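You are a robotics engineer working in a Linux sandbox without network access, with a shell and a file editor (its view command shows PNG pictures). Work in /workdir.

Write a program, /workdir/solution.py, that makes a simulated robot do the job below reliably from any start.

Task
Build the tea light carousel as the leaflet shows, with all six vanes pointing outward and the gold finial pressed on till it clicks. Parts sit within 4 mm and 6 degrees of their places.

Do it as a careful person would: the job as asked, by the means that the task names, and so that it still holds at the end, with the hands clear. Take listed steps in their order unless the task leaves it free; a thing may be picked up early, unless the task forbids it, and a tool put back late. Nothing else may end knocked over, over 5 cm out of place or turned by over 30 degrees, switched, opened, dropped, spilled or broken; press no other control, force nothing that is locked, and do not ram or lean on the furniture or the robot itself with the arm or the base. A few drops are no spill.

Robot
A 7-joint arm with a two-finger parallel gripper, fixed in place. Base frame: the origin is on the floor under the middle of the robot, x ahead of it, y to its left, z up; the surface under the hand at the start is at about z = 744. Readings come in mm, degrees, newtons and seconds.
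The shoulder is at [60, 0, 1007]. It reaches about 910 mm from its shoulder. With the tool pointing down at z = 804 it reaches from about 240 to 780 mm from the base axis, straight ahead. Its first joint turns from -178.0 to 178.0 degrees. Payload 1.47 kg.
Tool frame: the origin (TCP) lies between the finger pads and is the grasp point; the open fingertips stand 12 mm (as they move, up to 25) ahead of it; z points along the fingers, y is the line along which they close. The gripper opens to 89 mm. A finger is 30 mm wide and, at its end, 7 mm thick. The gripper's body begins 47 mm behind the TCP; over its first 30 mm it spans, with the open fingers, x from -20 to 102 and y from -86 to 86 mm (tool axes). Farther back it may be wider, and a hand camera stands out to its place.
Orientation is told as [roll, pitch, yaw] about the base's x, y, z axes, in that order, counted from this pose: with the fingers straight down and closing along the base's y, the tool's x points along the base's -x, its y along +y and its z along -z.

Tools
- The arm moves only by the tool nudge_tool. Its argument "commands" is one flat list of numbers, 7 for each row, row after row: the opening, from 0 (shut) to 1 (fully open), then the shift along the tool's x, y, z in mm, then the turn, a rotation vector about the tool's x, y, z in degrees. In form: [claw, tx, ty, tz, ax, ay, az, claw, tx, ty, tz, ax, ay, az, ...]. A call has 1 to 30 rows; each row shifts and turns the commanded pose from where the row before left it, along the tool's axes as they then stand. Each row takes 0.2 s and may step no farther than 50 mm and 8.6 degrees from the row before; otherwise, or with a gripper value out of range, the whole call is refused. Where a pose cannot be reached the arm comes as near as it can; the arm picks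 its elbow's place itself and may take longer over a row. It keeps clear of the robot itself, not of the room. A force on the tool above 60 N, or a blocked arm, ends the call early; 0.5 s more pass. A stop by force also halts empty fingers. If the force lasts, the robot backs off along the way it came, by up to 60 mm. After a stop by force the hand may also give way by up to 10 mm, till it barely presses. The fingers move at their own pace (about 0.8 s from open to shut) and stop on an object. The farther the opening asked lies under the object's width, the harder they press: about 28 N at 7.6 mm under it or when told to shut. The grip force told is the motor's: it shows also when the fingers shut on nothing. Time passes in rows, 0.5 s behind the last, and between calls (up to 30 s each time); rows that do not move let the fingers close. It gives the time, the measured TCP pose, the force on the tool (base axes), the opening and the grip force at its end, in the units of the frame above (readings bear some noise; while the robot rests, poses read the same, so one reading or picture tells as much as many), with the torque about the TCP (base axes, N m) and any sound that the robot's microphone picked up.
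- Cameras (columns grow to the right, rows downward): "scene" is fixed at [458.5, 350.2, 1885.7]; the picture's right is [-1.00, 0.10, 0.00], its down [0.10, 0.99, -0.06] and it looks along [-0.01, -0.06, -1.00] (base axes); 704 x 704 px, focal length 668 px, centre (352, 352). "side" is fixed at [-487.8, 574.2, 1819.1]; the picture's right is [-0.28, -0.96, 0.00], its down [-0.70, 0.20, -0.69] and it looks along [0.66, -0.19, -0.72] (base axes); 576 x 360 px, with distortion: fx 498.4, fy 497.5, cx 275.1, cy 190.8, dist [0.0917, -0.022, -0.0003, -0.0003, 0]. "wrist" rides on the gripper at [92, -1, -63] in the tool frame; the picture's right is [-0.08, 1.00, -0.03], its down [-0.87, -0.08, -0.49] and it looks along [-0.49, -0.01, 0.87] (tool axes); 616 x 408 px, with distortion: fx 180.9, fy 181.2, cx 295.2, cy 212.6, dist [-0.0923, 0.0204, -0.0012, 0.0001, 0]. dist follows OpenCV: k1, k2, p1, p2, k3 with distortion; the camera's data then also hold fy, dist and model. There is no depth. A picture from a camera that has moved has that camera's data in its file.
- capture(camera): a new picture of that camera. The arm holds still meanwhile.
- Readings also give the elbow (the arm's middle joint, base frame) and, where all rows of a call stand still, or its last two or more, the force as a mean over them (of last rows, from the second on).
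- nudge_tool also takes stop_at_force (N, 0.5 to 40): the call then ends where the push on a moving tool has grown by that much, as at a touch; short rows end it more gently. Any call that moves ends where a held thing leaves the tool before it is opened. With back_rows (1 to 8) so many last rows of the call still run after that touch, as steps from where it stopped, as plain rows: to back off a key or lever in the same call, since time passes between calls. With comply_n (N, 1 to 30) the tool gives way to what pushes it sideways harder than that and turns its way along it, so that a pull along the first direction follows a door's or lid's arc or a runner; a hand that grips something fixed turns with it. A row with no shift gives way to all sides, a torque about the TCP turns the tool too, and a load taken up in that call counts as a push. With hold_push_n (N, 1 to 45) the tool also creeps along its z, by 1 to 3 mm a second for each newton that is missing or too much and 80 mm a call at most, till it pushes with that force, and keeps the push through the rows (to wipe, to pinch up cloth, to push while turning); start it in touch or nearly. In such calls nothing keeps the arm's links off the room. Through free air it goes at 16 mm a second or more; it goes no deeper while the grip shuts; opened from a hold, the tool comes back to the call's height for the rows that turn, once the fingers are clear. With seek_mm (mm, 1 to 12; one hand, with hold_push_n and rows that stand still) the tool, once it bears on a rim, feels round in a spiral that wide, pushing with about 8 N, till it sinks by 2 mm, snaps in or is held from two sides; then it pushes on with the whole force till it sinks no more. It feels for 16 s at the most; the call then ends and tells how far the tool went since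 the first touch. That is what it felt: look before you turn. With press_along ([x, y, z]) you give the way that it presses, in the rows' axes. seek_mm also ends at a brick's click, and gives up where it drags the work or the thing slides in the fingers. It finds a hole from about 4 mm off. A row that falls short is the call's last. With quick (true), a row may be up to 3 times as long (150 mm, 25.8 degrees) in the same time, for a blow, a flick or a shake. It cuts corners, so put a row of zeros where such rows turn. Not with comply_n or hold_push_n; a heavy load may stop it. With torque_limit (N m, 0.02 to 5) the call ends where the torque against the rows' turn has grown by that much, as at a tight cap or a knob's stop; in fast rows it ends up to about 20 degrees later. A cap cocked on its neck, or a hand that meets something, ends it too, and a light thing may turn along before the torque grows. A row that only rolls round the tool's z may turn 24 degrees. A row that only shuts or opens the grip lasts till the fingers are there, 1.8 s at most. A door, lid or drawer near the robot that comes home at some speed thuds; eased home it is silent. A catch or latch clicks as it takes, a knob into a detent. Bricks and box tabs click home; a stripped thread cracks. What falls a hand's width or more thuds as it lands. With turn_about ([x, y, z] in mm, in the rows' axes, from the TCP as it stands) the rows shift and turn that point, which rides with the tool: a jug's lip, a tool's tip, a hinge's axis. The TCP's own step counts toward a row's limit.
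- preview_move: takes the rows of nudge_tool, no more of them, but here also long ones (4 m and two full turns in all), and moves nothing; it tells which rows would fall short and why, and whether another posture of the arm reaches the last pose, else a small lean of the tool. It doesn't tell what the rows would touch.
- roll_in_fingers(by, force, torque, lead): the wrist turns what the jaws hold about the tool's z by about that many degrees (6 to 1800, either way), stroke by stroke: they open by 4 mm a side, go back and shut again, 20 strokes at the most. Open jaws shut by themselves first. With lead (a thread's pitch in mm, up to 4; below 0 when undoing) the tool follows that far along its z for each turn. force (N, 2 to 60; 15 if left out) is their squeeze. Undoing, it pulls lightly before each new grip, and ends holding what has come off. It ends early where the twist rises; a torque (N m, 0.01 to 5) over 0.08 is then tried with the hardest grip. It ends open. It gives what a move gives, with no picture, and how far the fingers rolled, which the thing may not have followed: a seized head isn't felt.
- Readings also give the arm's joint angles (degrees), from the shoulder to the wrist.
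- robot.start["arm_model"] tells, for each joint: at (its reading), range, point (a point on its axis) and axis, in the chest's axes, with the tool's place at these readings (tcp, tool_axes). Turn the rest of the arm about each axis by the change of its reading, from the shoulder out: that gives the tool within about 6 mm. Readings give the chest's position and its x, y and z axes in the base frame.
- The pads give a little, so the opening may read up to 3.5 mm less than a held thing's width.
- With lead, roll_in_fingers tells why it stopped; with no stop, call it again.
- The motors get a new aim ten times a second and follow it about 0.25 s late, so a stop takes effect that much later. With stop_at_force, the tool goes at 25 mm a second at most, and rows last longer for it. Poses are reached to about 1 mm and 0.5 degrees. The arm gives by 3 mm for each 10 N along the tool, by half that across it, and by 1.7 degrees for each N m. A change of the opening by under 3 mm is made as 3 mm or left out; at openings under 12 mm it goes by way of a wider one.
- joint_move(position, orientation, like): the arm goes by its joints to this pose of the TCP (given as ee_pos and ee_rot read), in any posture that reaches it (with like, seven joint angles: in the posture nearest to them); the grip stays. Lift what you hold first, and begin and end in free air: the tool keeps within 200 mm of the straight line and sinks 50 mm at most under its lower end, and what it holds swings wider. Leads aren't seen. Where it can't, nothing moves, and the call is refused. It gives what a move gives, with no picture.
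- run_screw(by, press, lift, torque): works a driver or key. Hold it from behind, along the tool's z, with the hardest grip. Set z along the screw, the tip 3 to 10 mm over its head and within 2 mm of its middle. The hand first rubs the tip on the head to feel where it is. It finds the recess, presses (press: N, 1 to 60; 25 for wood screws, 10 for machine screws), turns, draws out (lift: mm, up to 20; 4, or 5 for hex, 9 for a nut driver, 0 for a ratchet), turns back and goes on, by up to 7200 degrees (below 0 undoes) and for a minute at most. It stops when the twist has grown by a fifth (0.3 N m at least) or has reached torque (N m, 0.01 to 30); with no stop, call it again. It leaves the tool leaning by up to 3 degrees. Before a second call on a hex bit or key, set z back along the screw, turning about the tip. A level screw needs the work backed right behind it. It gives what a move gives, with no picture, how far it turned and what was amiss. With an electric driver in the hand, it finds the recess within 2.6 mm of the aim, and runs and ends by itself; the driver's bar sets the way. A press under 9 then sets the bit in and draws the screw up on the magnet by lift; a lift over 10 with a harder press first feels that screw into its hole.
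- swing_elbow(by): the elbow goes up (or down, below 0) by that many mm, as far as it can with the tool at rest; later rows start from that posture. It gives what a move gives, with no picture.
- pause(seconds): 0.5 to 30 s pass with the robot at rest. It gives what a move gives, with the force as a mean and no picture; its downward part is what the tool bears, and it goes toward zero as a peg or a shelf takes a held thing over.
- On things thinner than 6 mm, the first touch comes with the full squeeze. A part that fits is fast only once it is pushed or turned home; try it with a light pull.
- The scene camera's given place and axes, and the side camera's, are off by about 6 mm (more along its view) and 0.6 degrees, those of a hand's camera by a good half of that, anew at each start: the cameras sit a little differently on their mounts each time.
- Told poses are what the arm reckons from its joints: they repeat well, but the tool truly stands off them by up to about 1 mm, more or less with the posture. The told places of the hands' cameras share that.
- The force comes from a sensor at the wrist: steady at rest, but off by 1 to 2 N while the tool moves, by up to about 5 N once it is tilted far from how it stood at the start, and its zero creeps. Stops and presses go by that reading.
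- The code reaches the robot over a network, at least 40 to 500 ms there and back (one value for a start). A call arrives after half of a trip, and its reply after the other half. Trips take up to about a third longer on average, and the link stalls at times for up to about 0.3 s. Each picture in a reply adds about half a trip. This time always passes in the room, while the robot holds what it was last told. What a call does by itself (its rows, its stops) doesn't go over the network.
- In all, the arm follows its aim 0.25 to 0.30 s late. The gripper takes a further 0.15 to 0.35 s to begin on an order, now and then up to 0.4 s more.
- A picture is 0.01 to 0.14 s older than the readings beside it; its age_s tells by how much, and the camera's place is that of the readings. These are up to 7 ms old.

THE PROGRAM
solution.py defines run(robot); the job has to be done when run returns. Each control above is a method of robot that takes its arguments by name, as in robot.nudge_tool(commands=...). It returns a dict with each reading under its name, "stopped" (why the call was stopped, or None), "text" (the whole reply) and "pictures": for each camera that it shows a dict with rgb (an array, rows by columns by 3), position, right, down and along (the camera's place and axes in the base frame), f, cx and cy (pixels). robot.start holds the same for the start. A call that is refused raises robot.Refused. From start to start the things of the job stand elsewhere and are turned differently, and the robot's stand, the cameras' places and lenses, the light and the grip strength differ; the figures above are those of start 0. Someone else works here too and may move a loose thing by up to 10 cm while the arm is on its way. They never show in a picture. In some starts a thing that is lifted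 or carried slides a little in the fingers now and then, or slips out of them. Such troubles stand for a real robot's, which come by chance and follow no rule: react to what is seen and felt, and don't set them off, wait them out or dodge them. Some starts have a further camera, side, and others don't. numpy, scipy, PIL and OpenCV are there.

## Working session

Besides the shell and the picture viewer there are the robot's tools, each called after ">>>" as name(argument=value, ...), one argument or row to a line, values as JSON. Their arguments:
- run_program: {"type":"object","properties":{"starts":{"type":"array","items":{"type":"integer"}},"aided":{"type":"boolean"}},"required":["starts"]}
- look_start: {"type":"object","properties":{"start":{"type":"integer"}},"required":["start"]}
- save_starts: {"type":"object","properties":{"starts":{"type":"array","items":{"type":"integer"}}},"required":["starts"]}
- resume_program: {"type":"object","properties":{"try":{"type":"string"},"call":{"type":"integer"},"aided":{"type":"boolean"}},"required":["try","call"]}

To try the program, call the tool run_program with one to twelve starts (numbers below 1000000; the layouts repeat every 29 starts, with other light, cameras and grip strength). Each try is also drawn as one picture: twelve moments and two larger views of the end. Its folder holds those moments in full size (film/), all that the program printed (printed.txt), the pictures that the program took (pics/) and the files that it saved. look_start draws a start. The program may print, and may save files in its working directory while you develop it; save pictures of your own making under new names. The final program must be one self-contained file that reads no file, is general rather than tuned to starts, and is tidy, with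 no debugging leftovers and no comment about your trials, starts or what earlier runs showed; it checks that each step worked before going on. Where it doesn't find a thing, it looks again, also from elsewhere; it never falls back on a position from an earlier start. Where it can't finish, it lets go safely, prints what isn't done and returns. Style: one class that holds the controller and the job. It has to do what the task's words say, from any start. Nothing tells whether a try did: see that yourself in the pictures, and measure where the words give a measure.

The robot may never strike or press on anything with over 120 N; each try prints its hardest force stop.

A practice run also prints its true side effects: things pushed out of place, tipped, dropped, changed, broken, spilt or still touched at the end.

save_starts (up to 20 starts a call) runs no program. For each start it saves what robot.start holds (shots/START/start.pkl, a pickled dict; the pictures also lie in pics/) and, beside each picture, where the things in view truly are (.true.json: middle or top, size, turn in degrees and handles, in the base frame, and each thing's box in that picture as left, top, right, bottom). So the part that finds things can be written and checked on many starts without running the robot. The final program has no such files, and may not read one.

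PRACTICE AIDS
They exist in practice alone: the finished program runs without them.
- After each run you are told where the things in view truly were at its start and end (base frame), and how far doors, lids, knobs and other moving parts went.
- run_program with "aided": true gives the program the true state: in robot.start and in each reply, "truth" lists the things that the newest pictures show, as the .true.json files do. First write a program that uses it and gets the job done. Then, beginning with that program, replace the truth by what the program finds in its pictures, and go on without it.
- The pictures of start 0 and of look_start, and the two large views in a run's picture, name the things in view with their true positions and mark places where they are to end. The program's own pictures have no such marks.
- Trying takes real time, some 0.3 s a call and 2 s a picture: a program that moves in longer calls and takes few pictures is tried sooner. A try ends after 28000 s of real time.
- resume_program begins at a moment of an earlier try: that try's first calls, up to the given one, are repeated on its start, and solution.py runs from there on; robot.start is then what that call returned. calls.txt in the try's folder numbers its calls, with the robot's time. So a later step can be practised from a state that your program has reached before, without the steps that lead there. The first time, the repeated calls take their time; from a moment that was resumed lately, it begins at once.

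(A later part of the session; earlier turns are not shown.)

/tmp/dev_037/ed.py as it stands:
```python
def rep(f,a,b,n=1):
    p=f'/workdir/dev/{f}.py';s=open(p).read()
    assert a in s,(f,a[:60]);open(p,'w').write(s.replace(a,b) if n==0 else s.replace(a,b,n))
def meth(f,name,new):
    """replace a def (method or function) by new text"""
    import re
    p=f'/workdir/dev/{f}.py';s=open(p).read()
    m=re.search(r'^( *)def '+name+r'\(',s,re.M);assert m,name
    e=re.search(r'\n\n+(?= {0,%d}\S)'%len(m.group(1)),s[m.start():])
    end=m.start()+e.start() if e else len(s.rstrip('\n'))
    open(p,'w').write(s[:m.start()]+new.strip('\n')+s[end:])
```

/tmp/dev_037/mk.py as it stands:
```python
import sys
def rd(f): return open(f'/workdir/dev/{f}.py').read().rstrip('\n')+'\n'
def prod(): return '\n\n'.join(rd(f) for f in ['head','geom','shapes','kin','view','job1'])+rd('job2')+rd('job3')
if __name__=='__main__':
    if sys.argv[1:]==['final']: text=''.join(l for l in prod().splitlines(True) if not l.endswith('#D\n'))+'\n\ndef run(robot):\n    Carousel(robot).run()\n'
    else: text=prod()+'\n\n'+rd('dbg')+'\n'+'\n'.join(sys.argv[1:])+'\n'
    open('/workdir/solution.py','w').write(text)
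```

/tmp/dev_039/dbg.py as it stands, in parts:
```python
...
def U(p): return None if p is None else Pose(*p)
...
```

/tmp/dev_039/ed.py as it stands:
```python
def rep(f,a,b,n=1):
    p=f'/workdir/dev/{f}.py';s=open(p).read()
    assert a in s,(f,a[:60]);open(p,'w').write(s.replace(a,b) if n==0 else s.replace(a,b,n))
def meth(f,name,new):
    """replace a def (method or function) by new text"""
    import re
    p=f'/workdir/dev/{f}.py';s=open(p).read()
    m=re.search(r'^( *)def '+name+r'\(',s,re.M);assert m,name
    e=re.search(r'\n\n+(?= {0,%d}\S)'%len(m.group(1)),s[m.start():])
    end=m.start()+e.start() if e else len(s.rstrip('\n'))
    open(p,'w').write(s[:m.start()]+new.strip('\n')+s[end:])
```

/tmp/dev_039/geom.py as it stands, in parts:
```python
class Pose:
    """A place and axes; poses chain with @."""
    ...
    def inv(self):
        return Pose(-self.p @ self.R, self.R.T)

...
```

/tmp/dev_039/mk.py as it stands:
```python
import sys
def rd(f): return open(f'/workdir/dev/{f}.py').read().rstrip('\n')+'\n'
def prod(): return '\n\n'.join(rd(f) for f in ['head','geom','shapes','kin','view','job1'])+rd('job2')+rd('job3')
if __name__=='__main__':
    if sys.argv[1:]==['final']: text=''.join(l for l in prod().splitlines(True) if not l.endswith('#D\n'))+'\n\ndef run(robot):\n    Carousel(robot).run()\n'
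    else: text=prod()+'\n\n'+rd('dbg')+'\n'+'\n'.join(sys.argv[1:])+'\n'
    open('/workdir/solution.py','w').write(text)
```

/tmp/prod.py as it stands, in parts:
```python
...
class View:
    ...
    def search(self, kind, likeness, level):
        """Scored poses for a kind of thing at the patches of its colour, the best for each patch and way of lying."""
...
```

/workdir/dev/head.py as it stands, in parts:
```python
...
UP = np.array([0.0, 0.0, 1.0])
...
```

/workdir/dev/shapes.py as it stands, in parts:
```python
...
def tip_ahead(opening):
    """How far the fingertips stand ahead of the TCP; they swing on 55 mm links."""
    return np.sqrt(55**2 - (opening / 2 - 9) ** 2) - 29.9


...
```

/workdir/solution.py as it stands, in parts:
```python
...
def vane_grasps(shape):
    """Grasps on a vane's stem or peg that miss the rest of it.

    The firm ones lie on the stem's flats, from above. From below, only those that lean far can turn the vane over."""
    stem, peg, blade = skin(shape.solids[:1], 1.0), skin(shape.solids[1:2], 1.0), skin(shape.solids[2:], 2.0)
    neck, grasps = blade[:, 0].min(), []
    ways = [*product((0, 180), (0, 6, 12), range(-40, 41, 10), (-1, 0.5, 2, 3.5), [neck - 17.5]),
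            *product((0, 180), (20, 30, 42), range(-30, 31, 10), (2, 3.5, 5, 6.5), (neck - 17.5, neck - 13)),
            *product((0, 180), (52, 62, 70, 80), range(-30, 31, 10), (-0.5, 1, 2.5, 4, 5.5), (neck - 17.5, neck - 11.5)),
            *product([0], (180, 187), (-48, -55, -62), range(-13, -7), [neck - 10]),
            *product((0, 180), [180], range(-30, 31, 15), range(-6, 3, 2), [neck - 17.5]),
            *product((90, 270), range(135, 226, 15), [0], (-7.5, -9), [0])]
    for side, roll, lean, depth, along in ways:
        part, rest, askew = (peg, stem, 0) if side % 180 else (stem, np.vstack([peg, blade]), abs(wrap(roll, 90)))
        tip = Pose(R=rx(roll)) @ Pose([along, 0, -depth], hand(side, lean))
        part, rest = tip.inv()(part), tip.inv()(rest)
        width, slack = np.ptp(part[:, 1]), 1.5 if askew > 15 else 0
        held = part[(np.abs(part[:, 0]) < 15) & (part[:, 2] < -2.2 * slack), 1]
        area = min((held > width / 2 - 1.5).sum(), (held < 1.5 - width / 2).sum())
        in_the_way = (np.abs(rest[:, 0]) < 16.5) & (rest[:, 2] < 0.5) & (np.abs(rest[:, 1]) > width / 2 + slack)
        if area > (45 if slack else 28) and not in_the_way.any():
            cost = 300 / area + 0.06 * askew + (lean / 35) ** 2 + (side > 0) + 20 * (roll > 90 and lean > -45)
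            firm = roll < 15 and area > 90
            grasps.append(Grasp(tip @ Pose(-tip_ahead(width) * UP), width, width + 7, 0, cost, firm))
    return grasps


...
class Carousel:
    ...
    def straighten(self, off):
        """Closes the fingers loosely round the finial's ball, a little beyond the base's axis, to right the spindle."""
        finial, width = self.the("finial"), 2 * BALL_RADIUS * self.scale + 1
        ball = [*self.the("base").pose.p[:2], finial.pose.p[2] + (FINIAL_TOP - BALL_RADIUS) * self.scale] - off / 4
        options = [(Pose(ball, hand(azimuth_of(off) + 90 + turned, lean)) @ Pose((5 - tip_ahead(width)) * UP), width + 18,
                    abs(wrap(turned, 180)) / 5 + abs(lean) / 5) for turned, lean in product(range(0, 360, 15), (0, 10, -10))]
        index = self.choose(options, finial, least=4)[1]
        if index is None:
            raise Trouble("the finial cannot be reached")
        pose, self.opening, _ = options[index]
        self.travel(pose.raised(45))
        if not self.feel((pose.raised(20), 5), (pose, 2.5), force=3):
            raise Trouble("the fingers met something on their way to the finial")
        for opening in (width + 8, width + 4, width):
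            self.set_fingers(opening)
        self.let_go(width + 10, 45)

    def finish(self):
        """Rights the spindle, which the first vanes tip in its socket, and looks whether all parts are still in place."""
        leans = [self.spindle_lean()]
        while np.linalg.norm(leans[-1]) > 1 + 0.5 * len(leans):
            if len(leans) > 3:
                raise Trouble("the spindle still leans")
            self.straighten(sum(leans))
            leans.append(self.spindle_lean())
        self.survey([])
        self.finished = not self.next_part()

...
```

```bash
cd /workdir && sed -n 1,160p dev/shapes.py
```

```text
def ball_profile(radius, z):
    return [(max(radius * np.cos(a), 0.05), z + radius * np.sin(a)) for a in np.radians(np.arange(-90, 91, 15))]


def resting(z=0.0, pitch=0.0, roll=0.0):
    return Pose([0, 0, z], ry(pitch) @ rx(roll))


class Kind:
    """One sort of thing: its shape, its main colour and the ways in which it can lie, or lean on something.

    period is the turn about its own z that leaves it unchanged, 0 for any turn."""

    def __init__(self, name, scale, parts, paint, count=1, period=0, rests=(resting(),), face=None):
        self.name, self.paint, self.count, self.period = name, paint, count, period
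        self.shape = Shape(parts, scale)
        self.rests = [Pose(rest.p * scale, rest.R) for rest in rests]
        slants = product((-15, 30), (-30, 150)) if name == "vane" else product((20, 45, 70), [0])
        self.slants = [self.grounded(resting(0, pitch, roll)) for pitch, roll in slants]
        painted = Shape(face, scale).solids if face else [s for s in self.shape.solids if s.paint == paint]
        self.patches = [np.vstack([s.corners, s.edges[::7, 0]]) for s in painted]

    def face(self, pose):
        """The convex patches, as points, that show the thing's colour. A tea light is bright only where it faces up."""
        if self.name != "tea light":
            return self.patches
        heights = self.shape.corners @ (np.sign(pose.R[2, 2]) * UP if abs(pose.R[2, 2]) > 0.4 else pose.R[2])
        return [self.shape.corners[heights > heights.max() - 2.5]]

    def grounded(self, pose):
        return pose.raised(-pose(self.shape.corners)[:, 2].min())

    def centred(self, rest):
        """A way of lying, with the thing's middle over the origin."""
        return rest.shifted(-rest(self.shape.middle) * [1, 1, 0])

    def yaws(self, rest, spot):
        """The turns that are worth trying for one that lies at a spot."""
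        if self.name == "leaflet":
            return azimuth_of(spot) + np.arange(-70, 71, 10)
        if rest.R[2, 2] < 0.9999:
            return np.arange(0, 360, 10)
        return [0] if self.name in ROUND else np.arange(0, self.period, 10)


def make_kinds(scale):
    """The kit and the things around it, in mm for a base of 224 mm."""
    quarters = toward(np.arange(0, 360, 90))
    base = [lathe([(112, 0), (112, 16.5), (109.3, 19.7)], "red"),
            lathe([(9, 19.7), (9, SOCKET_TOP)], "gold"), round_hole(5.95, SOCKET_TOP)]
    for at in RING_ORBIT * quarters:
        base += [lathe([(23.05, 19.7), (23.05, 24.5)], "gold", at), round_hole(20.6, 24.5, at)]
    spindle = [lathe([(3, -SPINDLE_FOOT), (4, 2 - SPINDLE_FOOT), (4, 0)], "gold"),
               lathe([(12, 0), (12, COLLAR_TOP)], "wood"),
               lathe([(7, COLLAR_TOP), (7, SHAFT_TOP - 2), (6, SHAFT_TOP)], "wood", pitch=3),
               lathe([(3.9, SHAFT_TOP), (3.9, PIN_TOP - 2), (2.9, PIN_TOP)], "gold")]
    turntable = [lathe([(48.9, 0), (48.9, DISC_TOP)], "white"), lathe([(13, DISC_TOP), (13, 27.7)], "white"),
                 round_hole(7.5, 27.7)]
    turntable += [lathe([(2.9, DISC_TOP), (2.9, PEG_TOP - 1), (2.3, PEG_TOP)], "wood", at)
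                  for at in PEG_ORBIT * quarters]
    tree = [lathe([(10.95, 0), (10.95, 16)], "wood"), lathe([(10.65, 16), (6, 29.7)], "green"),
            lathe([(8.9, 29.7), (3.95, 43.7)], "green"), lathe([(6.8, 43.7), (0.6, 58)], "green")]
    hub = [lathe([(28.5, 0), (28.5, HUB_TOP)], "red")]
    hub += [square_hole(HOLE_ORBIT, half, z).placed(Pose(R=rz(a)))
            for a in range(0, 360, 60) for half, z in ((4.65, HUB_TOP), (3.5, HUB_TOP - 1.3))]
    finial = [lathe([(9.95, 0), (9.95, 24), (5.4, 26.8)], "gold"),
              lathe(ball_profile(BALL_RADIUS, FINIAL_TOP - BALL_RADIUS), "gold")]
    square = np.array([(-1, -1, 0), (1, -1, 0), (1, 1, 0), (-1, 1, 0)])
    blade = [(31.4, -9), (88.1, -22.8), (100, -14.9), (100, 14.9), (88.1, 22.8), (31.4, 9)]
    vane = [box((-4.9, 37.1), (-5.4, 5.4), (-STEM_HALF, STEM_HALF), "wood"),
            Solid([half * square - z * UP for half, z in ((2.3, VANE_PEG), (3, VANE_PEG - 1), (3, STEM_HALF))], "wood"),
            prism(blade, -1, 1, "wood").placed(Pose(R=rx(30)))]
    leaflet, sheet = ([Solid([[(0, y, 0), (156, y, 257), (x, y, z)] for y in (-212, 212)], "white", pitch=10)]
                      for x, z in ((290, 0), (157, 256)))
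    kinds = [
        Kind("leaflet", 1.0, leaflet, "white", period=360, face=sheet),
        Kind("base", scale, base, "red", period=90),
        Kind("rack", scale, [box((-150, 150), (-22, 22), (-13, 13), "brown", pitch=4)], "brown", period=180,
             rests=(resting(13), resting(22, roll=90))),
        Kind("block", scale, [box((-35.5, 35.5), (-35.5, 35.5), (0, BLOCK_TOP), "brown")], "brown", period=90),
        Kind("turntable", scale, turntable, "white", period=90),
        Kind("hub", scale, hub, "red", period=60, rests=(resting(), resting(28.5, 90))),
        Kind("spindle", scale, spindle, "wood", rests=(resting(BLOCK_TOP), resting(12.2, 92.1))),
        Kind("vane", scale, vane, "wood", 6, 360,
             (resting(18.6, 10, -29), resting(16.6, 7.4, -41), resting(32, 2), resting(6.5, -7.4, -80),
              resting(7.2, 0, 165.3), resting(7.7, 0, 133))),
        Kind("tea light", scale, [lathe([(18.95, 0), (18.95, 15.4)], "white")], "white", 4,
             rests=(resting(), resting(18.95, 90))),
        Kind("tree", scale, tree, "green", 4, rests=(resting(), resting(13.1, 98.4))),
        Kind("finial", scale, finial, "gold", rests=(resting(9.95, 90), resting())),
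    ]
    return {kind.name: kind for kind in kinds}


def tip_ahead(opening):
    """How far the fingertips stand ahead of the TCP; they swing on 55 mm links."""
    return np.sqrt(55**2 - (opening / 2 - 9) ** 2) - 29.9


@lru_cache(maxsize=None)
def gripper_shape(opening):
    """Fingers, links and body in the tool frame."""
    half, tip = opening / 2, tip_ahead(opening)
    swing = np.arcsin((half - 9) / 55) + np.radians(26.5)
    inner = [(half + 1, tip - 41), (half + 15, tip - 41), (half + 16, tip - 50), (27, -77), (13, -77)]
    outer = [(half + 15, tip - 42), (half + 31, tip - 56), (35 + 58 * np.sin(swing), 58 * np.cos(swing) - 91), (38, -96)]
    parts = []
    for side in (1, -1):
        parts += [box((-15, 15), (side * half, side * (half + 6.5)), (tip - 41, tip), "pad"),
                  box((-8, 8), (side * (half + 6), side * (half + 13)), (tip - 44, tip - 12), "grey")]
        parts += [Solid([[(x, side * y, z) for y, z in outline] for x in (-width, width)], "grey")
                  for outline, width in ((inner, 15), (outer, 7))]
    parts.append(Solid([[(-x, -52, z), (x, -52, z), (x, 52, z), (-x, 52, z)] for x, z in ((21, -45), (38, -150))], "white"))
    parts.append(box((-56, -28), (-27, 27), (-122, -80), "grey"))
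    return Shape(parts)


def skin(solids, pitch=7.0):
    """Points all over the surfaces of convex bodies."""
    points = []
    for solid in solids:
        spans = [np.arange(lo + 0.5, hi, pitch) for lo, hi in zip(solid.corners.min(0), solid.corners.max(0))]
        grid = np.stack(np.meshgrid(*spans), -1).reshape(-1, 3)
        depth = grid @ solid.normals.T - solid.offsets
        nearest, depth = depth.argmax(1), depth.max(1)
        shell = (depth < 0) & (depth > -pitch)
        creases = solid.edges[(solid.edges[:, 2] * solid.edges[:, 3]).sum(1) < 0.82, 0]
        points += [(grid - depth[:, None] * solid.normals[nearest])[shell], solid.corners, creases[::3]]
    return np.vstack(points)


def round_grasps(name, scale, upright):
    """Grasps across a round part whose axis has that upward share, with the tool leaning in the part's x-z plane.

    Those off the middle of the pads, less deep or leaning far only serve to fetch it from a tight or distant spot."""
    radius, low, along, play = {"tea light": (18.95, 5.6, 13, 12), "spindle": (7, 114, 100, 14),
                                "turntable": (13, 7.6, 16, 12), "tree": (10.95, 2.8, 7, 10),
                                "hub": (28.5, 3.5, 13, 10), "finial": (9.95, 6, 10, 10)}[name]
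    width, grasps, lying, inverted = 2 * radius * scale, [], abs(upright) < 0.7, upright <= -0.7
    leans = ((45, 53, 61, 75, 90, 105, 120) if lying else (52, 58, 64) if inverted else (34, 40) if name == "turntable"
             else (0, 10, 18, 26, 34))
    far = () if lying or inverted else (43, 49)
    leans = sorted({sign * lean for sign in (1, -1) for lean in leans + far})
    for lean, (aside, back) in product(leans, ((0, 0), (10, 0), (-10, 0), (0, 4.5))):
        R, usual = hand(0, lean), not (aside or back)
        reach, sink = 15 * np.abs(R[[0, 2], 0])
        if lying:
            tip = [np.sign(lean) * max(reach + 2.2 - width / 2, -9), 0, along * scale]
        else:
            beyond = 9 if inverted else 0 if aside else 1 if name == "turntable" else 5
            tip = [-np.sign(lean) * beyond, 0, low * scale + sink]
        short = max(1.2 * (name == "tea light"), 1.8 + sink - tip[2])
        pose = Pose(tip, R) @ Pose([aside, 0, -tip_ahead(width) - min(back, radius - 5.5)])
        pose = resting(HUB_TOP * scale, 180) @ pose if inverted else pose
        cost = (100 / lean if inverted else lean / 45) ** 2 + 0.2 * (lean < 0) + 5 * (not usual)
        firm = usual and abs(lean) < 65 and abs(lean) not in far and not inverted
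        grasps.append(Grasp(pose, width, width + (play if usual else 7), short, cost, firm))
    return grasps
```

```bash
cd /workdir && grep -n "def above" -A8 dev/geom.py dev/shapes.py dev/head.py dev/job1.py| cut -d- -f3-; grep -n "def set_fingers" -A14 dev/job1.py | cut -d- -f2-; grep -n GENTLY dev/*.py | head -3
cat > dev/t18.py <<'E'
import re
rows=[]
for d in sorted(glob.glob('/workdir/runs/0*')):
    r=int(d.split('/')[-1][:3]);s=int(d.split('start')[-1]) if re.search(r'start\d+$',d) else None
    if s is None or r<30 or not os.path.exists(d+'/log.pkl'): continue
    txt=open(d+'/printed.txt').read()
    try: R=Run((r,s))
    except Exception as e: continue
    for n,e in R.L.items():
        if e['by']!='grip': continue
        B=e['before'];aim=U(B['aim'])
        T=min(B['things'],key=lambda t:np.linalg.norm(t[1][0]-aim([0,0,35])))
        if T[0]!='vane' or T[3] is not None: continue
        m=re.search(r'\n%d \d+s +feel (\w+) off \[(.*?)\].*\n%d \d+s +fingers 0.0 ([\d.]+) ([\d.]+)'%(n+1,n+2),txt)
        if not m: continue
        vp=U(T[1]);g=vp.inv()@aim@Pose([0,0,20])
        tip=g@Pose(tip_ahead(11)*UP)
        z=tip.R[:,2];roll=np.degrees(np.arctan2(z[1],-z[2]));lean=np.degrees(np.arcsin(z[0]))
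        rows.append((r,s,n,float(m.group(3)),float(m.group(4)),round(roll),round(lean),int(tip.R[0,0]>0),*tip.p.round(1),round(vp.R[2,2],2),*map(float,m.group(2).split())))
rows=np.array(rows);pickle.dump(rows,open('/tmp/grips.pkl','wb'))
print(len(rows))
for x in rows[rows[:,3]<7]: print(*x.round(1))
from collections import Counter
c=Counter((int(x[5]),int(x[6]),int(x[7])) for x in rows)
print(sorted(c.items(),key=lambda k:-k[1])[:30])
E
dev/x "exec(open('dev/t18.py').read())"
```

```text
dev/job1.py:1:def above(pose, height):
    """A tool pose drawn back as nearly upward as its pads can slide off a thing."""
    return pose.shifted(height * unit(UP - pose.R[2, 1] * pose.R[:, 1]))


def beside(pose, ahead, across):
    """A tool pose shifted on its level, toward its camera and along the way its fingers close."""
    side = unit(pose.R[:, 1] * [1, 1, 0])
    return pose.shifted(ahead * np.cross(UP, side) + across * side)
94:    def set_fingers(self, opening):
        self.opening = opening
        self.rest(1)

    def check_hold(self):
        """Notices when the held part is gone. The grip also slackens briefly in a slide, so a doubt is read again."""
        for _ in range(3):
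            if not self.held or self.reply["grip_force"] > 0.9 and self.width > 0.4 * self.grasp.width:
                return
            self.rest(3)
        lost, self.held = self.held, None
        self.things.remove(lost)
        raise Trouble(f"the {lost.name} left the fingers")

    def route(self, goal):
dev/head.py:65:RELEASE, GENTLY = 5.0, np.array([1.0, -4.0, -7.0])
dev/job3.py:106:        for opening in grasp.width + GENTLY if thing.name == "tea light" else [0]:
690
34.0 48.0 427.0 6.7 27.6 -150.0 0.0 0.0 0.1 -0.4 -9.6 -1.0 -0.0 0.0 -0.1
35.0 73.0 396.0 0.0 22.9 -135.0 0.0 0.0 -0.1 1.6 -9.6 -0.9 0.6 0.2 -0.2
35.0 90.0 602.0 6.9 28.1 -165.0 0.0 0.0 -0.0 1.9 -7.0 -1.0 0.2 -0.4 0.3
36.0 91.0 116.0 0.0 22.2 29.0 10.0 1.0 14.9 8.1 -0.9 0.9 0.0 0.5 0.4
37.0 98.0 544.0 6.8 28.3 -150.0 0.0 1.0 -0.0 11.4 -0.9 -0.5 -0.3 -0.3 0.1
38.0 106.0 421.0 0.0 22.4 42.0 0.0 0.0 9.1 3.6 -4.1 0.9 -0.4 0.1 -0.2
39.0 121.0 577.0 0.0 23.1 0.0 0.0 0.0 9.5 -0.1 0.4 0.9 0.4 0.4 0.7
43.0 125.0 448.0 6.4 25.4 -165.0 0.0 0.0 0.1 1.8 -7.2 -1.0 0.0 0.4 -0.1
43.0 55.0 486.0 0.0 22.8 6.0 0.0 1.0 8.7 -0.2 0.6 0.9 -0.4 -0.5 0.2
43.0 55.0 588.0 0.0 23.1 6.0 0.0 1.0 8.7 -0.1 0.6 0.9 -0.6 0.3 -0.3
[((0, 0, 1), 253), ((0, -10, 1), 68), ((0, 0, 0), 54), ((6, -10, 1), 44), ((6, 0, 1), 43), ((-173, 48, 1), 14), ((30, 0, 1), 14), ((0, 10, 1), 13), ((20, 10, 1), 13), ((30, 10, 1), 11), ((42, 0, 1), 10), ((6, 20, 1), 10), ((0, 30, 1), 10), ((12, -10, 1), 9), ((0, -10, 0), 8), ((30, 30, 1), 6), ((6, 0, 0), 6), ((12, 40, 1), 5), ((0, 20, 1), 5), ((6, 30, 1), 5), ((0, 10, 0), 4), ((12, 10, 1), 4), ((20, 30, 1), 3), ((12, 0, 1), 3), ((6, 10, 0), 3), ((52, 10, 1), 2), ((42, -10, 1), 2), ((12, 30, 1), 2), ((-165, 0, 0), 2), ((6, -10, 0), 2)]
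```

```bash
cd /workdir && sed -i 's/g=vp.inv()@aim@Pose(\[0,0,20\])/g=vp.inv()@above(aim,-20)/' dev/t18.py && dev/x "exec(open('dev/t18.py').read())
f=rows[(np.abs(rows[:,5])<15)]
for dz in np.unique(f[:,10].round(0)):
    g=f[f[:,10].round(0)==dz];print(dz,len(g),(g[:,3]<7).sum(),np.percentile(g[:,3],[5,25,50,75,95]))
print(rows[(rows[:,1]==55)])
" | tail -42; grep -n "def choose" -A45 dev/job1.py | cut -d- -f2-; grep -n "def gaps" -A25 dev/job1.py | cut -d- -f2-
```

```text
690
34.0 48.0 427.0 6.7 27.6 -150.0 0.0 0.0 0.1 4.5 -7.5 -1.0 -0.0 0.0 -0.1
35.0 73.0 396.0 0.0 22.9 -135.0 0.0 0.0 -0.1 6.1 -6.2 -0.9 0.6 0.2 -0.2
35.0 90.0 602.0 6.9 28.1 -165.0 0.0 0.0 -0.0 2.0 -7.0 -1.0 0.2 -0.4 0.3
36.0 91.0 116.0 0.0 22.2 29.0 10.0 1.0 14.9 8.1 -0.9 0.9 0.0 0.5 0.4
37.0 98.0 544.0 6.8 28.3 -150.0 0.0 1.0 -0.0 4.5 -7.6 -0.5 -0.3 -0.3 0.1
38.0 106.0 421.0 0.0 22.4 42.0 0.0 0.0 12.7 3.3 -3.9 0.9 -0.4 0.1 -0.2
39.0 121.0 577.0 0.0 23.1 0.0 0.0 0.0 13.4 -0.1 0.8 0.9 0.4 0.4 0.7
43.0 125.0 448.0 6.4 25.4 -165.0 0.0 0.0 0.1 2.0 -7.2 -1.0 0.0 0.4 -0.1
43.0 55.0 486.0 0.0 22.8 6.0 0.0 1.0 12.5 -0.2 1.0 0.9 -0.4 -0.5 0.2
43.0 55.0 588.0 0.0 23.1 6.0 0.0 1.0 12.5 -0.2 1.0 0.9 -0.6 0.3 -0.3
[((0, 0, 1), 253), ((0, -10, 1), 68), ((0, 0, 0), 54), ((6, -10, 1), 44), ((6, 0, 1), 43), ((-173, 48, 1), 14), ((30, 0, 1), 14), ((0, 10, 1), 13), ((20, 10, 1), 13), ((30, 10, 1), 11), ((42, 0, 1), 10), ((6, 20, 1), 10), ((0, 30, 1), 10), ((12, -10, 1), 9), ((0, -10, 0), 8), ((30, 30, 1), 6), ((6, 0, 0), 6), ((12, 40, 1), 5), ((0, 20, 1), 5), ((6, 30, 1), 5), ((0, 10, 0), 4), ((12, 10, 1), 4), ((20, 30, 1), 3), ((12, 0, 1), 3), ((6, 10, 0), 3), ((52, 10, 1), 2), ((42, -10, 1), 2), ((12, 30, 1), 2), ((-165, 0, 0), 2), ((6, -10, 0), 2)]
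-8.0 2 0 [10.8 10.8 10.8 10.8 10.8]
-5.0 1 0 [10.4 10.4 10.4 10.4 10.4]
-4.0 6 0 [10.57 10.8  10.8  11.1  12.62]
-3.0 9 0 [10.4  10.5  10.7  12.   12.06]
-2.0 15 0 [10.58 10.8  10.8  10.9  12.36]
-1.0 51 0 [10.3  10.4  10.7  10.8  11.05]
-0.0 92 0 [10.3  10.4  10.65 10.8  10.9 ]
1.0 392 3 [10.3 10.4 10.8 10.9 11.2]
[[ 42.    55.   422.    10.5   28.1   29.   -35.     0.    -2.6    2.5   -5.1    0.86   0.28   0.1    0.5 ]
 [ 42.    55.   444.    10.5   28.     6.     0.     1.    12.4    0.     1.     0.86  -0.23   0.1    0.26]
 [ 42.    55.   470.    10.5   27.6    6.     0.     1.    12.5    0.1    1.1    0.86  -0.04   0.13   0.16]
 [ 42.    55.   498.    10.8   27.8    6.     0.     1.    12.5    0.1    1.1    0.86   0.56   0.05  -0.36]
 [ 42.    55.   554.    10.8   28.     6.     0.     1.    12.3    0.1   -0.6    0.86  -0.07   0.46   0.49]
 [ 42.    55.   609.    10.5   27.4    0.     0.     1.    12.3    0.    -0.5    0.86   0.46  -0.44  -0.24]
 [ 42.    55.   665.    10.5   27.6    6.     0.     1.    12.5    0.     1.     0.75   0.65  -0.16   0.16]
 [ 42.    55.   719.    10.5   28.5    0.   -10.     1.    12.3   -0.1    0.9    0.86   0.37   0.72  -0.11]
 [ 43.    55.   464.    10.8   27.4   29.   -35.     0.    -3.     2.    -5.1    0.86  -0.28  -0.06   0.24]
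 [ 43.    55.   486.     0.    22.8    6.     0.     1.    12.5   -0.2    1.     0.86  -0.39  -0.49   0.21]
 [ 43.    55.   505.    10.5   28.2    6.     0.     1.    12.7   -0.4    0.9    0.86   0.49  -0.48   0.74]
 [ 43.    55.   537.    14.5   28.6   30.     0.     1.    12.5    3.4   -5.7    0.86  -0.48   0.21  -0.1 ]
 [ 43.    55.   556.    10.8   27.6    6.   -10.     1.    12.4    0.3    1.2    0.86  -0.53   0.47   0.01]
 [ 43.    55.   588.     0.    23.1    6.     0.     1.    12.5   -0.2    1.     0.86  -0.65   0.3   -0.29]
 [ 43.    55.   630.    10.5   27.4    0.     0.     1.    12.6   -0.1    0.9    0.86  -0.01   0.44   0.55]
 [ 43.    55.   723.    10.5   27.6    0.     0.     1.    12.5    0.1    1.     0.75  -0.25  -0.17  -0.36]
 [ 43.    55.   809.    10.5   27.9    0.     0.     1.    12.4   -0.1   -0.5    0.86   0.57  -0.7    0.72]]
218:    def choose(self, options, ignore=None, lift=65.0, least=1.0, further=None):
        """The cost and index of the best of some (tool pose, opening, cost) options, by posture and free room.

        After failures the choice is varied."""
        count = len(options)
        poses = [pose for pose, _, _ in options]
        poses += [above(pose, lift) for pose in poses]
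        postures, awkward = self.arm.solve([pose.p for pose in poses], [pose.R for pose in poses])
        bounds = np.maximum(awkward[:count], awkward[count:]) + [cost for _, _, cost in options]
        bounds += max(self.failures - 1, 0) * 2 * self.chance.random(count)
        keep, scored = 40 if further else 1, []
        for index in np.argsort(bounds):
            if not np.isfinite(bounds[index]) or len(scored) >= keep and bounds[index] >= scored[keep - 1][0]:
                break
            gaps = self.gaps(poses[index], postures[index], options[index][1], ignore)
            if gaps.min() >= least and lift:
                gaps = np.minimum(gaps, self.gaps(poses[count + index], postures[count + index], options[index][1], ignore))
            if gaps.min() >= least:
                scored = sorted(scored + [(bounds[index] + (8 / gaps - 8 / 25).sum(), index)])
        if further:
            totals = ((cost + further(index), index) for cost, index in scored)
            scored = sorted(islice((total for total in totals if np.isfinite(total[0])), 25))
        return scored[0] if scored else (np.inf, None)
199:    def gaps(self, tool, posture, opening, ignore=None, laden=False):
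        """How near the robot comes to the table and to each thing, up to 25 mm."""
        points, margins = self.hand_points(round(opening))
        centres, radii = self.arm.balls(posture)
        points, margins = np.vstack([tool(points), centres]), np.r_[margins, radii]
        if laden and self.held:
            load = (tool @ self.in_hand)(self.held.kind.shape.edges[::5, 0])
            points, margins = np.vstack([points, load]), np.r_[margins, np.zeros(len(load))]
        heights = points[:, 2] - margins - self.level
        points, margins = points[heights < 290], margins[heights < 290]
        return np.array([min(heights.min(), 25)] + [thing.distance(points, margins, 25) for thing in self.things
                                                    if thing is not ignore and thing is not self.held])

    def least_gap(self, tool, posture):
        return self.gaps(tool, posture, max(self.width, self.opening), laden=True).min()

    def is_clear(self, leg, least):
        return all(self.least_gap(pose, posture) >= least for pose, posture in leg)

    def choose(self, options, ignore=None, lift=65.0, least=1.0, further=None):
        """The cost and index of the best of some (tool pose, opening, cost) options, by posture and free room.

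        After failures the choice is varied."""
        count = len(options)
        poses = [pose for pose, _, _ in options]
        poses += [above(pose, lift) for pose in poses]
```

```bash
cd /workdir && grep -h calibrated runs/04[23]_start55/printed.txt runs/039_start121/printed.txt | cut -c1-200; ls shots | tr '\n' ' '; python3 - <<'E'
import json,glob
for s in (26,5):
    for f in glob.glob(f'/workdir/shots/{s}/pics/*scene.true.json'):
        d=json.load(open(f))
        for t in (d if isinstance(d,list) else d.get('things',d)):
            print(s,t)
        break
E
```

```text
22 42s calibrated 0.956 735.72 [514.29 358.26 735.72] 9.53 [-3.87  1.1   1.39 -0.07 -0.04  0.26] [ 1.64 18.45  1.45 -0.   -0.13 -0.43]
22 45s calibrated 0.957 735.42 [514.27 358.29 735.42] 9.48 [-3.71  0.98  1.22 -0.07 -0.09  0.27] [ 1.28 18.65 -0.49 -0.   -0.12 -0.38]
22 44s calibrated 0.986 738.78 [478.55  -0.12 738.78] -24.62 [-0.05 -1.88 -2.49 -0.01  0.06 -0.11] [ 1.    7.25 -9.15 -0.    0.06  0.28]
0 1 10 100 101 102 103 104 105 11 111 12 13 14 140 15 16 169 17 18 19 198 2 227 24 256 285 29 3 30 31 32 33 34 35 36 37 38 39 4 40 41 42 43 44 45 46 47 48 49 5 50 51 52 53 54 55 56 57 6 7 8 82 87 88 89 9 90 91 92 93 94 95 96 97 98 99 5 {'name': 'carousel base', 'centre': [479.0, 1.0, 762.0], 'size': [220.0, 220.0, 49.0], 'yaw': -70.0, 'tilt': 0, 'foot_top_z': [737.0, 786.0], 'box': [300, 346, 400, 442]}
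5 {'name': 'tea light', 'centre': [541.0, -387.0, 745.0], 'size': [37.0, 37.0, 16.0], 'yaw': 139.0, 'tilt': 0, 'foot_top_z': [737.0, 753.0], 'box': [290, 560, 309, 580]}
5 {'name': 'tea light', 'centre': [395.0, -184.0, 745.0], 'size': [37.0, 37.0, 16.0], 'yaw': -102.0, 'tilt': 0, 'foot_top_z': [737.0, 753.0], 'box': [270, 444, 288, 462]}
5 {'name': 'tea light', 'centre': [409.0, -313.0, 745.0], 'size': [37.0, 37.0, 16.0], 'yaw': -158.0, 'tilt': 0, 'foot_top_z': [737.0, 753.0], 'box': [250, 501, 268, 520]}
5 {'name': 'tea light', 'centre': [311.0, 407.0, 745.0], 'size': [37.0, 37.0, 16.0], 'yaw': -44.0, 'tilt': 0, 'foot_top_z': [737.0, 753.0], 'box': [350, 193, 366, 211]}
5 {'name': 'carousel spindle', 'centre': [611.0, -230.0, 844.0], 'size': [24.0, 24.0, 202.0], 'yaw': 111.0, 'tilt': 0, 'foot_top_z': [743.0, 945.0], 'box': [355, 511, 366, 534]}
5 {'name': 'turntable', 'centre': [353.0, 203.0, 751.0], 'size': [96.0, 96.0, 28.0], 'yaw': -81.0, 'tilt': 0, 'foot_top_z': [737.0, 765.0], 'box': [318, 267, 354, 279]}
5 {'name': 'fir tree', 'centre': [439.0, -194.0, 766.0], 'size': [22.0, 22.0, 57.0], 'yaw': -98.0, 'tilt': 0, 'foot_top_z': [737.0, 794.0], 'box': [290, 460, 301, 471]}
5 {'name': 'fir tree', 'centre': [300.0, -166.0, 766.0], 'size': [22.0, 22.0, 57.0], 'yaw': -160.0, 'tilt': 0, 'foot_top_z': [737.0, 794.0], 'box': [238, 422, 249, 432]}
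5 {'name': 'fir tree', 'centre': [349.0, -375.0, 766.0], 'size': [22.0, 22.0, 57.0], 'yaw': 113.0, 'tilt': 0, 'foot_top_z': [737.0, 794.0], 'box': [214, 520, 227, 532]}
5 {'name': 'fir tree', 'centre': [636.0, -46.0, 766.0], 'size': [22.0, 22.0, 57.0], 'yaw': 126.0, 'tilt': 0, 'foot_top_z': [737.0, 794.0], 'box': [401, 436, 411, 446]}
5 {'name': 'vane hub', 'centre': [631.0, -452.0, 745.0], 'size': [56.0, 57.0, 16.0], 'yaw': 167.0, 'tilt': 0, 'foot_top_z': [737.0, 753.0], 'box': [312, 603, 339, 633]}
5 {'name': 'wooden vane', 'centre': [477.0, 537.0, 744.0], 'size': [104.0, 41.0, 31.0], 'yaw': 146.0, 'tilt': 30, 'foot_top_z': [712.0, 777.0], 'box': [427, 163, 461, 201]}
5 {'name': 'wooden vane', 'centre': [500.0, 373.0, 764.0], 'size': [104.0, 41.0, 31.0], 'yaw': 8.0, 'tilt': 2, 'foot_top_z': [746.0, 782.0], 'box': [405, 236, 452, 260]}
5 {'name': 'wooden vane', 'centre': [508.0, 321.0, 764.0], 'size': [104.0, 41.0, 31.0], 'yaw': 8.0, 'tilt': 2, 'foot_top_z': [746.0, 782.0], 'box': [398, 257, 446, 281]}
5 {'name': 'wooden vane', 'centre': [261.0, 262.0, 744.0], 'size': [104.0, 41.0, 31.0], 'yaw': -90.0, 'tilt': 30, 'foot_top_z': [712.0, 777.0], 'box': [296, 227, 324, 272]}
```

```bash
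cd /workdir && dev/x "
R=Run((43,55));j,v=R.at(588,'after')
t=min(j.loose('vane'),key=lambda t:np.linalg.norm(t.pose.p-j.tool.p));print(t.pose.p,j.level,j.scale)
for g in j.grasps_of_vanes:
    tip=g.pose@Pose(tip_ahead(g.width)*UP);z=tip.R[:,2];roll=np.degrees(np.arctan2(z[1],-z[2]));lean=np.degrees(np.arcsin(z[0]))
    if g.firm and tip.R[0,0]>0 and -25<lean<15:
        print(round(roll),round(lean),tip.p.round(1),'w %.1f cost %.1f gap %.1f'%(g.width,g.cost,j.gaps(t.pose@g.pose,j.joints,g.opening,t)[0]))
"
```

```text
[511.41 150.55 753.83] 735.4184206515076 0.9573261583029918
0 10 [12.6  0.   1. ] w 10.3 cost 2.3 gap 9.6
0 10 [12.6  0.  -0.5] w 10.3 cost 1.7 gap 8.3
0 10 [12.6  0.  -2. ] w 10.3 cost 1.4 gap 7.0
0 10 [12.6  0.  -3.5] w 10.3 cost 1.2 gap 5.7
0 0 [12.6  0.   1. ] w 10.3 cost 2.4 gap 7.3
0 0 [12.6  0.  -0.5] w 10.3 cost 1.6 gap 6.0
0 0 [12.6  0.  -2. ] w 10.3 cost 1.4 gap 4.7
0 0 [12.6  0.  -3.5] w 10.3 cost 1.1 gap 3.4
0 -10 [12.6  0.   1. ] w 10.3 cost 2.3 gap 5.1
6 10 [12.6 -0.1  1. ] w 11.5 cost 2.9 gap 11.0
6 10 [12.6  0.1 -0.5] w 11.5 cost 2.2 gap 9.6
6 10 [12.6  0.2 -2. ] w 11.5 cost 1.9 gap 8.3
6 10 [12.6  0.4 -3.5] w 11.5 cost 1.6 gap 6.9
6 0 [12.6 -0.1  1. ] w 11.5 cost 2.8 gap 8.6
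6 0 [12.6  0.1 -0.5] w 11.5 cost 2.3 gap 7.2
6 0 [12.6  0.2 -2. ] w 11.5 cost 1.8 gap 5.9
6 0 [12.6  0.4 -3.5] w 11.5 cost 1.6 gap 4.5
6 -10 [12.6 -0.1  1. ] w 11.5 cost 2.9 gap 6.3
12 10 [12.6  0.4 -2. ] w 12.5 cost 3.0 gap 9.7
12 10 [12.6  0.7 -3.4] w 12.5 cost 2.4 gap 8.3
12 0 [12.6  0.4 -2. ] w 12.5 cost 3.2 gap 7.2
12 0 [12.6  0.7 -3.4] w 12.5 cost 2.4 gap 5.8
```

```bash
cd /workdir && python3 - <<'E'
import json,glob,re,numpy as np
T={}
for f in glob.glob('/workdir/shots/*/pics/*scene.true.json'):
    s=int(f.split('/')[3]);d=json.load(open(f));d=d if isinstance(d,list) else d['things']
    z=[t['foot_top_z'][0] for t in d if t['name'] in('tea light','carousel base','vane hub','turntable') and t['tilt']<2]
    T[s]=np.mean(z)
out=[]
for d in sorted(glob.glob('/workdir/runs/0[34]*')):
    s=int(d.split('start')[-1]);m=re.search(r'calibrated ([\d.]+) ([\d.]+)',open(d+'/printed.txt').read())
    t=[v for k,v in T.items() if k%29==s%29]
    if m and t: out.append((s%29,s,round(float(m.group(2))-np.mean(t),1)))
from collections import defaultdict
D=defaultdict(list)
for a,b,c in out: D[a].append(float(c))
for k in sorted(D): print(k,D[k])
print(np.mean([c for *_,c in out]),np.std([c for *_,c in out]))
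E
sed -n 40,75p dev/head.py
```

```text
0 [0.4, 0.4, -0.4, -0.2]
1 [-0.1, 0.5, 0.4, 0.3, 0.5, 0.5]
2 [0.4, 1.0, 1.1]
3 [0.0, 0.2, -1.3]
4 [0.9, 0.1, 0.2, 0.1, 0.5, 0.9, 0.5, 0.8, 0.8]
5 [0.6, 0.6, 0.9, 0.7, 0.7, 1.4, 1.8]
6 [0.4, 0.2, 0.8, 0.7, 0.6]
7 [0.8, 0.8, 0.7]
8 [0.1, -0.3, 0.2, 1.1, 0.2]
9 [-0.1, 0.8, -0.4, 0.1]
10 [2.1, 1.9, 0.9]
11 [1.0, 0.8, 0.0, -0.1]
12 [0.9, 1.2, 0.4, 0.4]
13 [-0.2, 0.3, -0.5, -0.0, -0.4, 0.4]
14 [-0.1, -0.1, 0.6, 0.6]
15 [1.0, 0.1, 0.7, 0.4]
16 [1.0, 1.0, 0.4, 1.1, 0.5, 0.1, 0.1]
17 [1.1, 0.4, 0.1, 0.1]
18 [0.6, 0.6, 0.8, 0.6]
19 [0.8, 0.7, 0.5, 0.7, 0.0]
20 [0.4, 0.2]
21 [0.3]
22 [0.3]
23 [0.8]
24 [0.6, 0.7, 0.4, 0.1]
25 [1.1]
26 [0.7, 0.4]
27 [0.1, 1.7]
28 [-0.5]
0.48348623853211004 0.5141152124237178
WHITE = (0.22, 0.15, 0.75)
PAINTS = [
    ("table", (0.00, 0.00, 0.00), (0.06, 0.09, 0.25)),
    ("table", (0.04, -0.03, -0.45), (0.07, 0.11, 0.35)),
    ("green", (-0.47, -0.46, 0.00), (0.17, 0.19, 0.45)),
    ("red", (1.10, 0.18, -0.50), (0.22, 0.16, 0.42)),
    ("red", (0.72, 0.13, 0.05), (0.11, 0.12, 0.24)),
    ("wood", (0.37, -0.09, 0.55), (0.07, 0.10, 0.25)),
    ("wood", (0.43, -0.24, 0.15), (0.07, 0.11, 0.28)),
    ("brown", (0.50, 0.00, -0.45), (0.10, 0.13, 0.36)),
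    ("brown", (0.41, 0.07, 0.00), (0.06, 0.08, 0.22)),
    ("gold", (0.45, -0.85, 0.20), (0.12, 0.35, 0.50)),
    ("white", WHITE, (0.05, 0.08, 0.28)),
    ("grey", (0.18, 0.15, -0.40), (0.07, 0.10, 0.70)),
]

ROUND = ("base", "turntable", "hub", "spindle", "tea light", "tree", "finial")
DISCS = ("hub", "tea light")
TALL = ("leaflet", "base", "block", "spindle")

# How far a thing may stray in x, y, z (mm) and about them (degrees), on the table or on other things.
SLIDING = (5, 5, 0.05, 0.02, 0.02, 5)
LEANING = (5, 5, 5, 8, 8, 5)

# Openings against a part's width: to let go of it, and the steps in which to shut on a tea light's thin cup.
RELEASE, GENTLY = 5.0, np.array([1.0, -4.0, -7.0])

# Where a part is offered to its seat, in mm toward the camera and across; a new look precedes each group.
SEARCH = ([(0, 0)], [(0, 0), (1.3, 0), (-1.3, 0)], [(0, 1.3), (0, -1.3), (2.6, 0), (-2.6, 0)])

# How often one step is begun; a failure counts twice.
TRIES = 26

Fit = namedtuple("Fit", "pose support supports covariance")

# The tool's pose in the part's frame; short is how far above its seat the part has to be let go,
```

```bash
cd /workdir && dev/w 43 118 598 640; echo; dev/w 43 57 612 670; grep -h " lean " runs/0{39,42}*/printed.txt | awk '{$2="";print}' | tr '\n' ';' | cut -c1-3000
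```

```text
602 bearer [-0. 0.44 0.38] [ 0.56 -1.23 0.32] tilt [ 0.7 -0.22] [0.75 0.77]
602 seat 0.83 [ 0.32 -0.08 0.75] [-2.51 2.24 0.14]
607 bearer [0.37 0.17 0.1 ] [-0.01 0. -0.14] tilt [-0. -0.] [0.71 0.73]
607 bearer [-0.22 0. -0.02] [-0.29 -0.12 -0. ] tilt [0.58 0.08] [0.81 0.81]
607 lean [ 3.19 0.39 184.16]
610 feel True off [ 0.35 -0.09 0.16] F [0.0, 0.1, 0.0]
611 fingers 27.21 27.5 0.0 F [0.2, 0.2, -0.2]
612 fingers 23.21 23.5 0.0 F [0.2, 0.2, -0.1]
613 fingers 19.21 19.5 0.0 F [0.2, 0.2, -0.1]
614 fingers 29.21 29.5 0.1 F [0.3, 0.2, -0.1]
621 bearer [ 0.15 -0.1 0.06] [-0. -0. -0.01] tilt [-0. 0.] [0.71 0.75]
621 bearer [-0.6 0.47 -0.27] [-0.13 -0.14 0.02] tilt [0.43 0.21] [0.83 0.81]
621 lean [ 2.58 0.87 183.89]
624 feel True off [-0.35 0.02 0.07] F [0.3, 0.2, -0.2]
625 fingers 27.21 27.5 0.0 F [0.3, 0.0, 0.1]
626 fingers 23.21 23.5 0.0 F [0.4, 0.1, 0.0]
627 fingers 19.21 19.5 0.1 F [0.4, -0.1, 0.0]
628 fingers 29.21 29.5 0.2 F [0.2, -0.3, 0.0]
635 bearer [-0.09 0.07 -0.01] [ 0. -0. 0.05] tilt [-0. -0.] [0.72 0.74]
635 bearer [-0.22 -0.53 0.23] [ 0.13 0.09 -0.09] tilt [0.52 0.07] [0.83 0.8 ]
635 lean [ 2.36 0.33 184.12]
638 survey {}
END None cpu 180 real 1428

614 bearer [ 0.13 -0.57 0.7 ] [ 0.26 -0.39 -0.43] tilt [-0.01 0.78] [0.71 0.75]
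614 seat 0.82 [ 0.1 -0.23 0.58] [-1.68 1.4 0.39]
621 bearer [0.31 0.04 0.04] [ 0. -0.02 -0.01] tilt [-0. 0.] [0.68 0.69]
621 bearer [ 0.16 0.29 -1.11] [0.01 0.25 0.19] tilt [0.22 0.77] [0.79 0.76]
621 lean [ 1.52 2.94 181.96]
624 feel True off [-0.32 -0.11 -0.2 ] F [-0.2, 0.3, -0.3]
625 fingers 27.1 27.1 0.0 F [-0.2, 0.4, -0.3]
626 fingers 23.1 23.3 0.0 F [-0.2, 0.4, -0.3]
627 fingers 19.1 19.2 0.0 F [-0.3, 0.4, -0.3]
628 fingers 29.1 29.3 0.1 F [-0.3, 0.3, -0.3]
635 bearer [-0.07 -0.05 0.14] [ 0. 0. -0.24] tilt [-0. 0.] [0.67 0.7 ]
635 bearer [ 0.28 -0.4 0.46] [ 0.16 -0.01 0.17] tilt [0.21 0.61] [0.79 0.73]
635 lean [ 1.82 2.54 182.43]
638 feel True off [ 0. -0.03 0.1 ] F [-0.3, 0.3, -0.5]
639 fingers 27.1 27.1 0.0 F [-0.4, 0.2, -0.4]
640 fingers 23.1 23.3 0.0 F [-0.3, 0.4, -0.5]
641 fingers 19.1 19.2 0.2 F [-0.3, 0.3, -0.5]
642 fingers 29.1 29.3 0.0 F [-0.3, 0.2, -0.5]
649 bearer [ 0. -0.14 -0.19] [-0. 0. 0.16] tilt [-0. 0.] [0.68 0.7 ]
649 bearer [-0.11 -0.47 -0.57] [ 0.2 0.12 -0.09] tilt [0.33 0.41] [0.79 0.74]
649 lean [ 1.71 2.08 181.86]
652 feel True off [0.02 0.53 0.06] F [-0.1, 0.4, -0.3]
653 fingers 27.1 27.1 0.1 F [-0.1, 0.4, -0.3]
654 fingers 23.1 23.3 0.2 F [-0.2, 0.3, -0.3]
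655 fingers 19.1 19.2 0.0 F [0.0, 0.4, -0.3]
656 fingers 29.1 29.3 0.2 F [0.0, 0.3, -0.3]
663 bearer [0.03 0.19 0.12] [ 0. -0. -0.01] tilt [-0. 0.] [0.68 0.68]
663 bearer [ 0.16 -0.47 0.41] [ 0.16 -0.09 -0.02] tilt [0.24 0.25] [0.78 0.75]
663 lean [ 1.87 1.62 182.27]
666 survey {}
END None cpu 183 real 1503
619  lean [ 3.59 0.52 191.53];633  lean [ 0.29 -0.41 192.11];584  lean [ 3.62 0.86 181.06];598  lean [ 1.59 1.89 181.17];612  lean [ 0.93 1.31 181.31];599  lean [ 3.17 0.43 189.6 ];612  lean [ 0.31 0.24 189.64];611  lean [ 1.56 1.77 192.57];625  lean [ 0.27 0.03 192.55];673  lean [ 3.43 0.47 182.42];687  lean [ 0.49 0.45 182.4 ];611  lean [ 2.54 0.67 181.39];625  lean [ 1.79 -0.51 181.55];678  lean [ -0.08 -0.3 190.47];609  lean [ 2.97 -0.73 190.5 ];623  lean [ -0.24 -0.8 190.38];638  lean [ 2.17 3.24 191.15];652  lean [ 1.16 1.71 191.4 ];666  lean [ 0.38 0.38 191.38];608  lean [ 3.29 1.45 185.4 ];622  lean [ 3.13 0.84 185.31];635  lean [ 2.12 0.58 185.2 ];605  lean [ 3.03 -1.59 184.8 ];619  lean [ 0.95 -0.6 184.64];582  lean [ 3.63 -1.2 195.56];596  lean [ 0.43 -0.65 195.22];608  lean [ 3.43 -2.36 188.52];622  lean [ 3.14 -1.11 188.55];636  lean [ 2.11 -2.12 188.35];650  lean [ 1.71 -0.76 188.62];595  lean [ 3.02 -0.66 187.66];609  lean [ 0.66 0.1 187.83];623  lean [ 2.32 -0.89 187.93];637  lean [ 0.18 -0.53 188.08];636  lean [ 2.07 -0.41 187.69];650  lean [ 0.31 -0.43 187.4 ];650  lean [ 2.7 0.86 186.6 ];664  lean [ 0.17 -0.27 186.53];589  lean [ 2.43 1.83 185.72];603  lean [ 0.1 -0.64 185.43];617  lean [ 3.28 0.43 193.17];631  lean [ 0.99 0.55 193.2 ];620  lean [ 2.46 -1.27 188.13];634  lean [ -0.04 -0.09 187.86];571  lean [ 3.23 -1.41 192.76];585  lean [ 0.3 0.15 192.7 ];623  lean [ 0.77 3.5 186.59];636  lean [ 2.13 1.86 186.63];650  lean [ 1.39 1.14 186.45];643  lean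 [ 0.61 1.07 188.35];
```

```bash
cd /workdir && cp -r dev /tmp/dev_043 && python3 - <<'E'
exec(open('dev/ed.py').read())
rep('shapes','''            cost = 300 / area + 0.06 * askew + (lean / 35) ** 2 + (side > 0) + 20 * (roll > 90 and lean > -45)
            firm = roll < 15 and area > 90
''','''            firm = roll < 15 and area > 90
            cost = 300 / area + 0.06 * askew + (lean / 35) ** 2 + (side > 0) + 20 * (roll > 90 and lean > -45)
            cost += 2 * (firm and depth < 0)
''')
rep('job3','''* self.scale] - off / 4
''','''* self.scale] - 0.4 * off
''')
rep('job3','''> 1 + 0.5 * len(leans):
            if len(leans) > 3:''','''> 1.1 + 0.4 * len(leans):
            if len(leans) > 4:''')
E
python3 dev/mk.py final && python3 dev/unused.py; python3 dev/mk.py; grep -n "0.4 \* off" solution.py
```

```text
unused top: ['__call__', '__init__', '__matmul__']
unused attrs: []
longest 125 0
2034:        ball = [*self.the("base").pose.p[:2], finial.pose.p[2] + (FINIAL_TOP - BALL_RADIUS) * self.scale] - 0.4 * off
```

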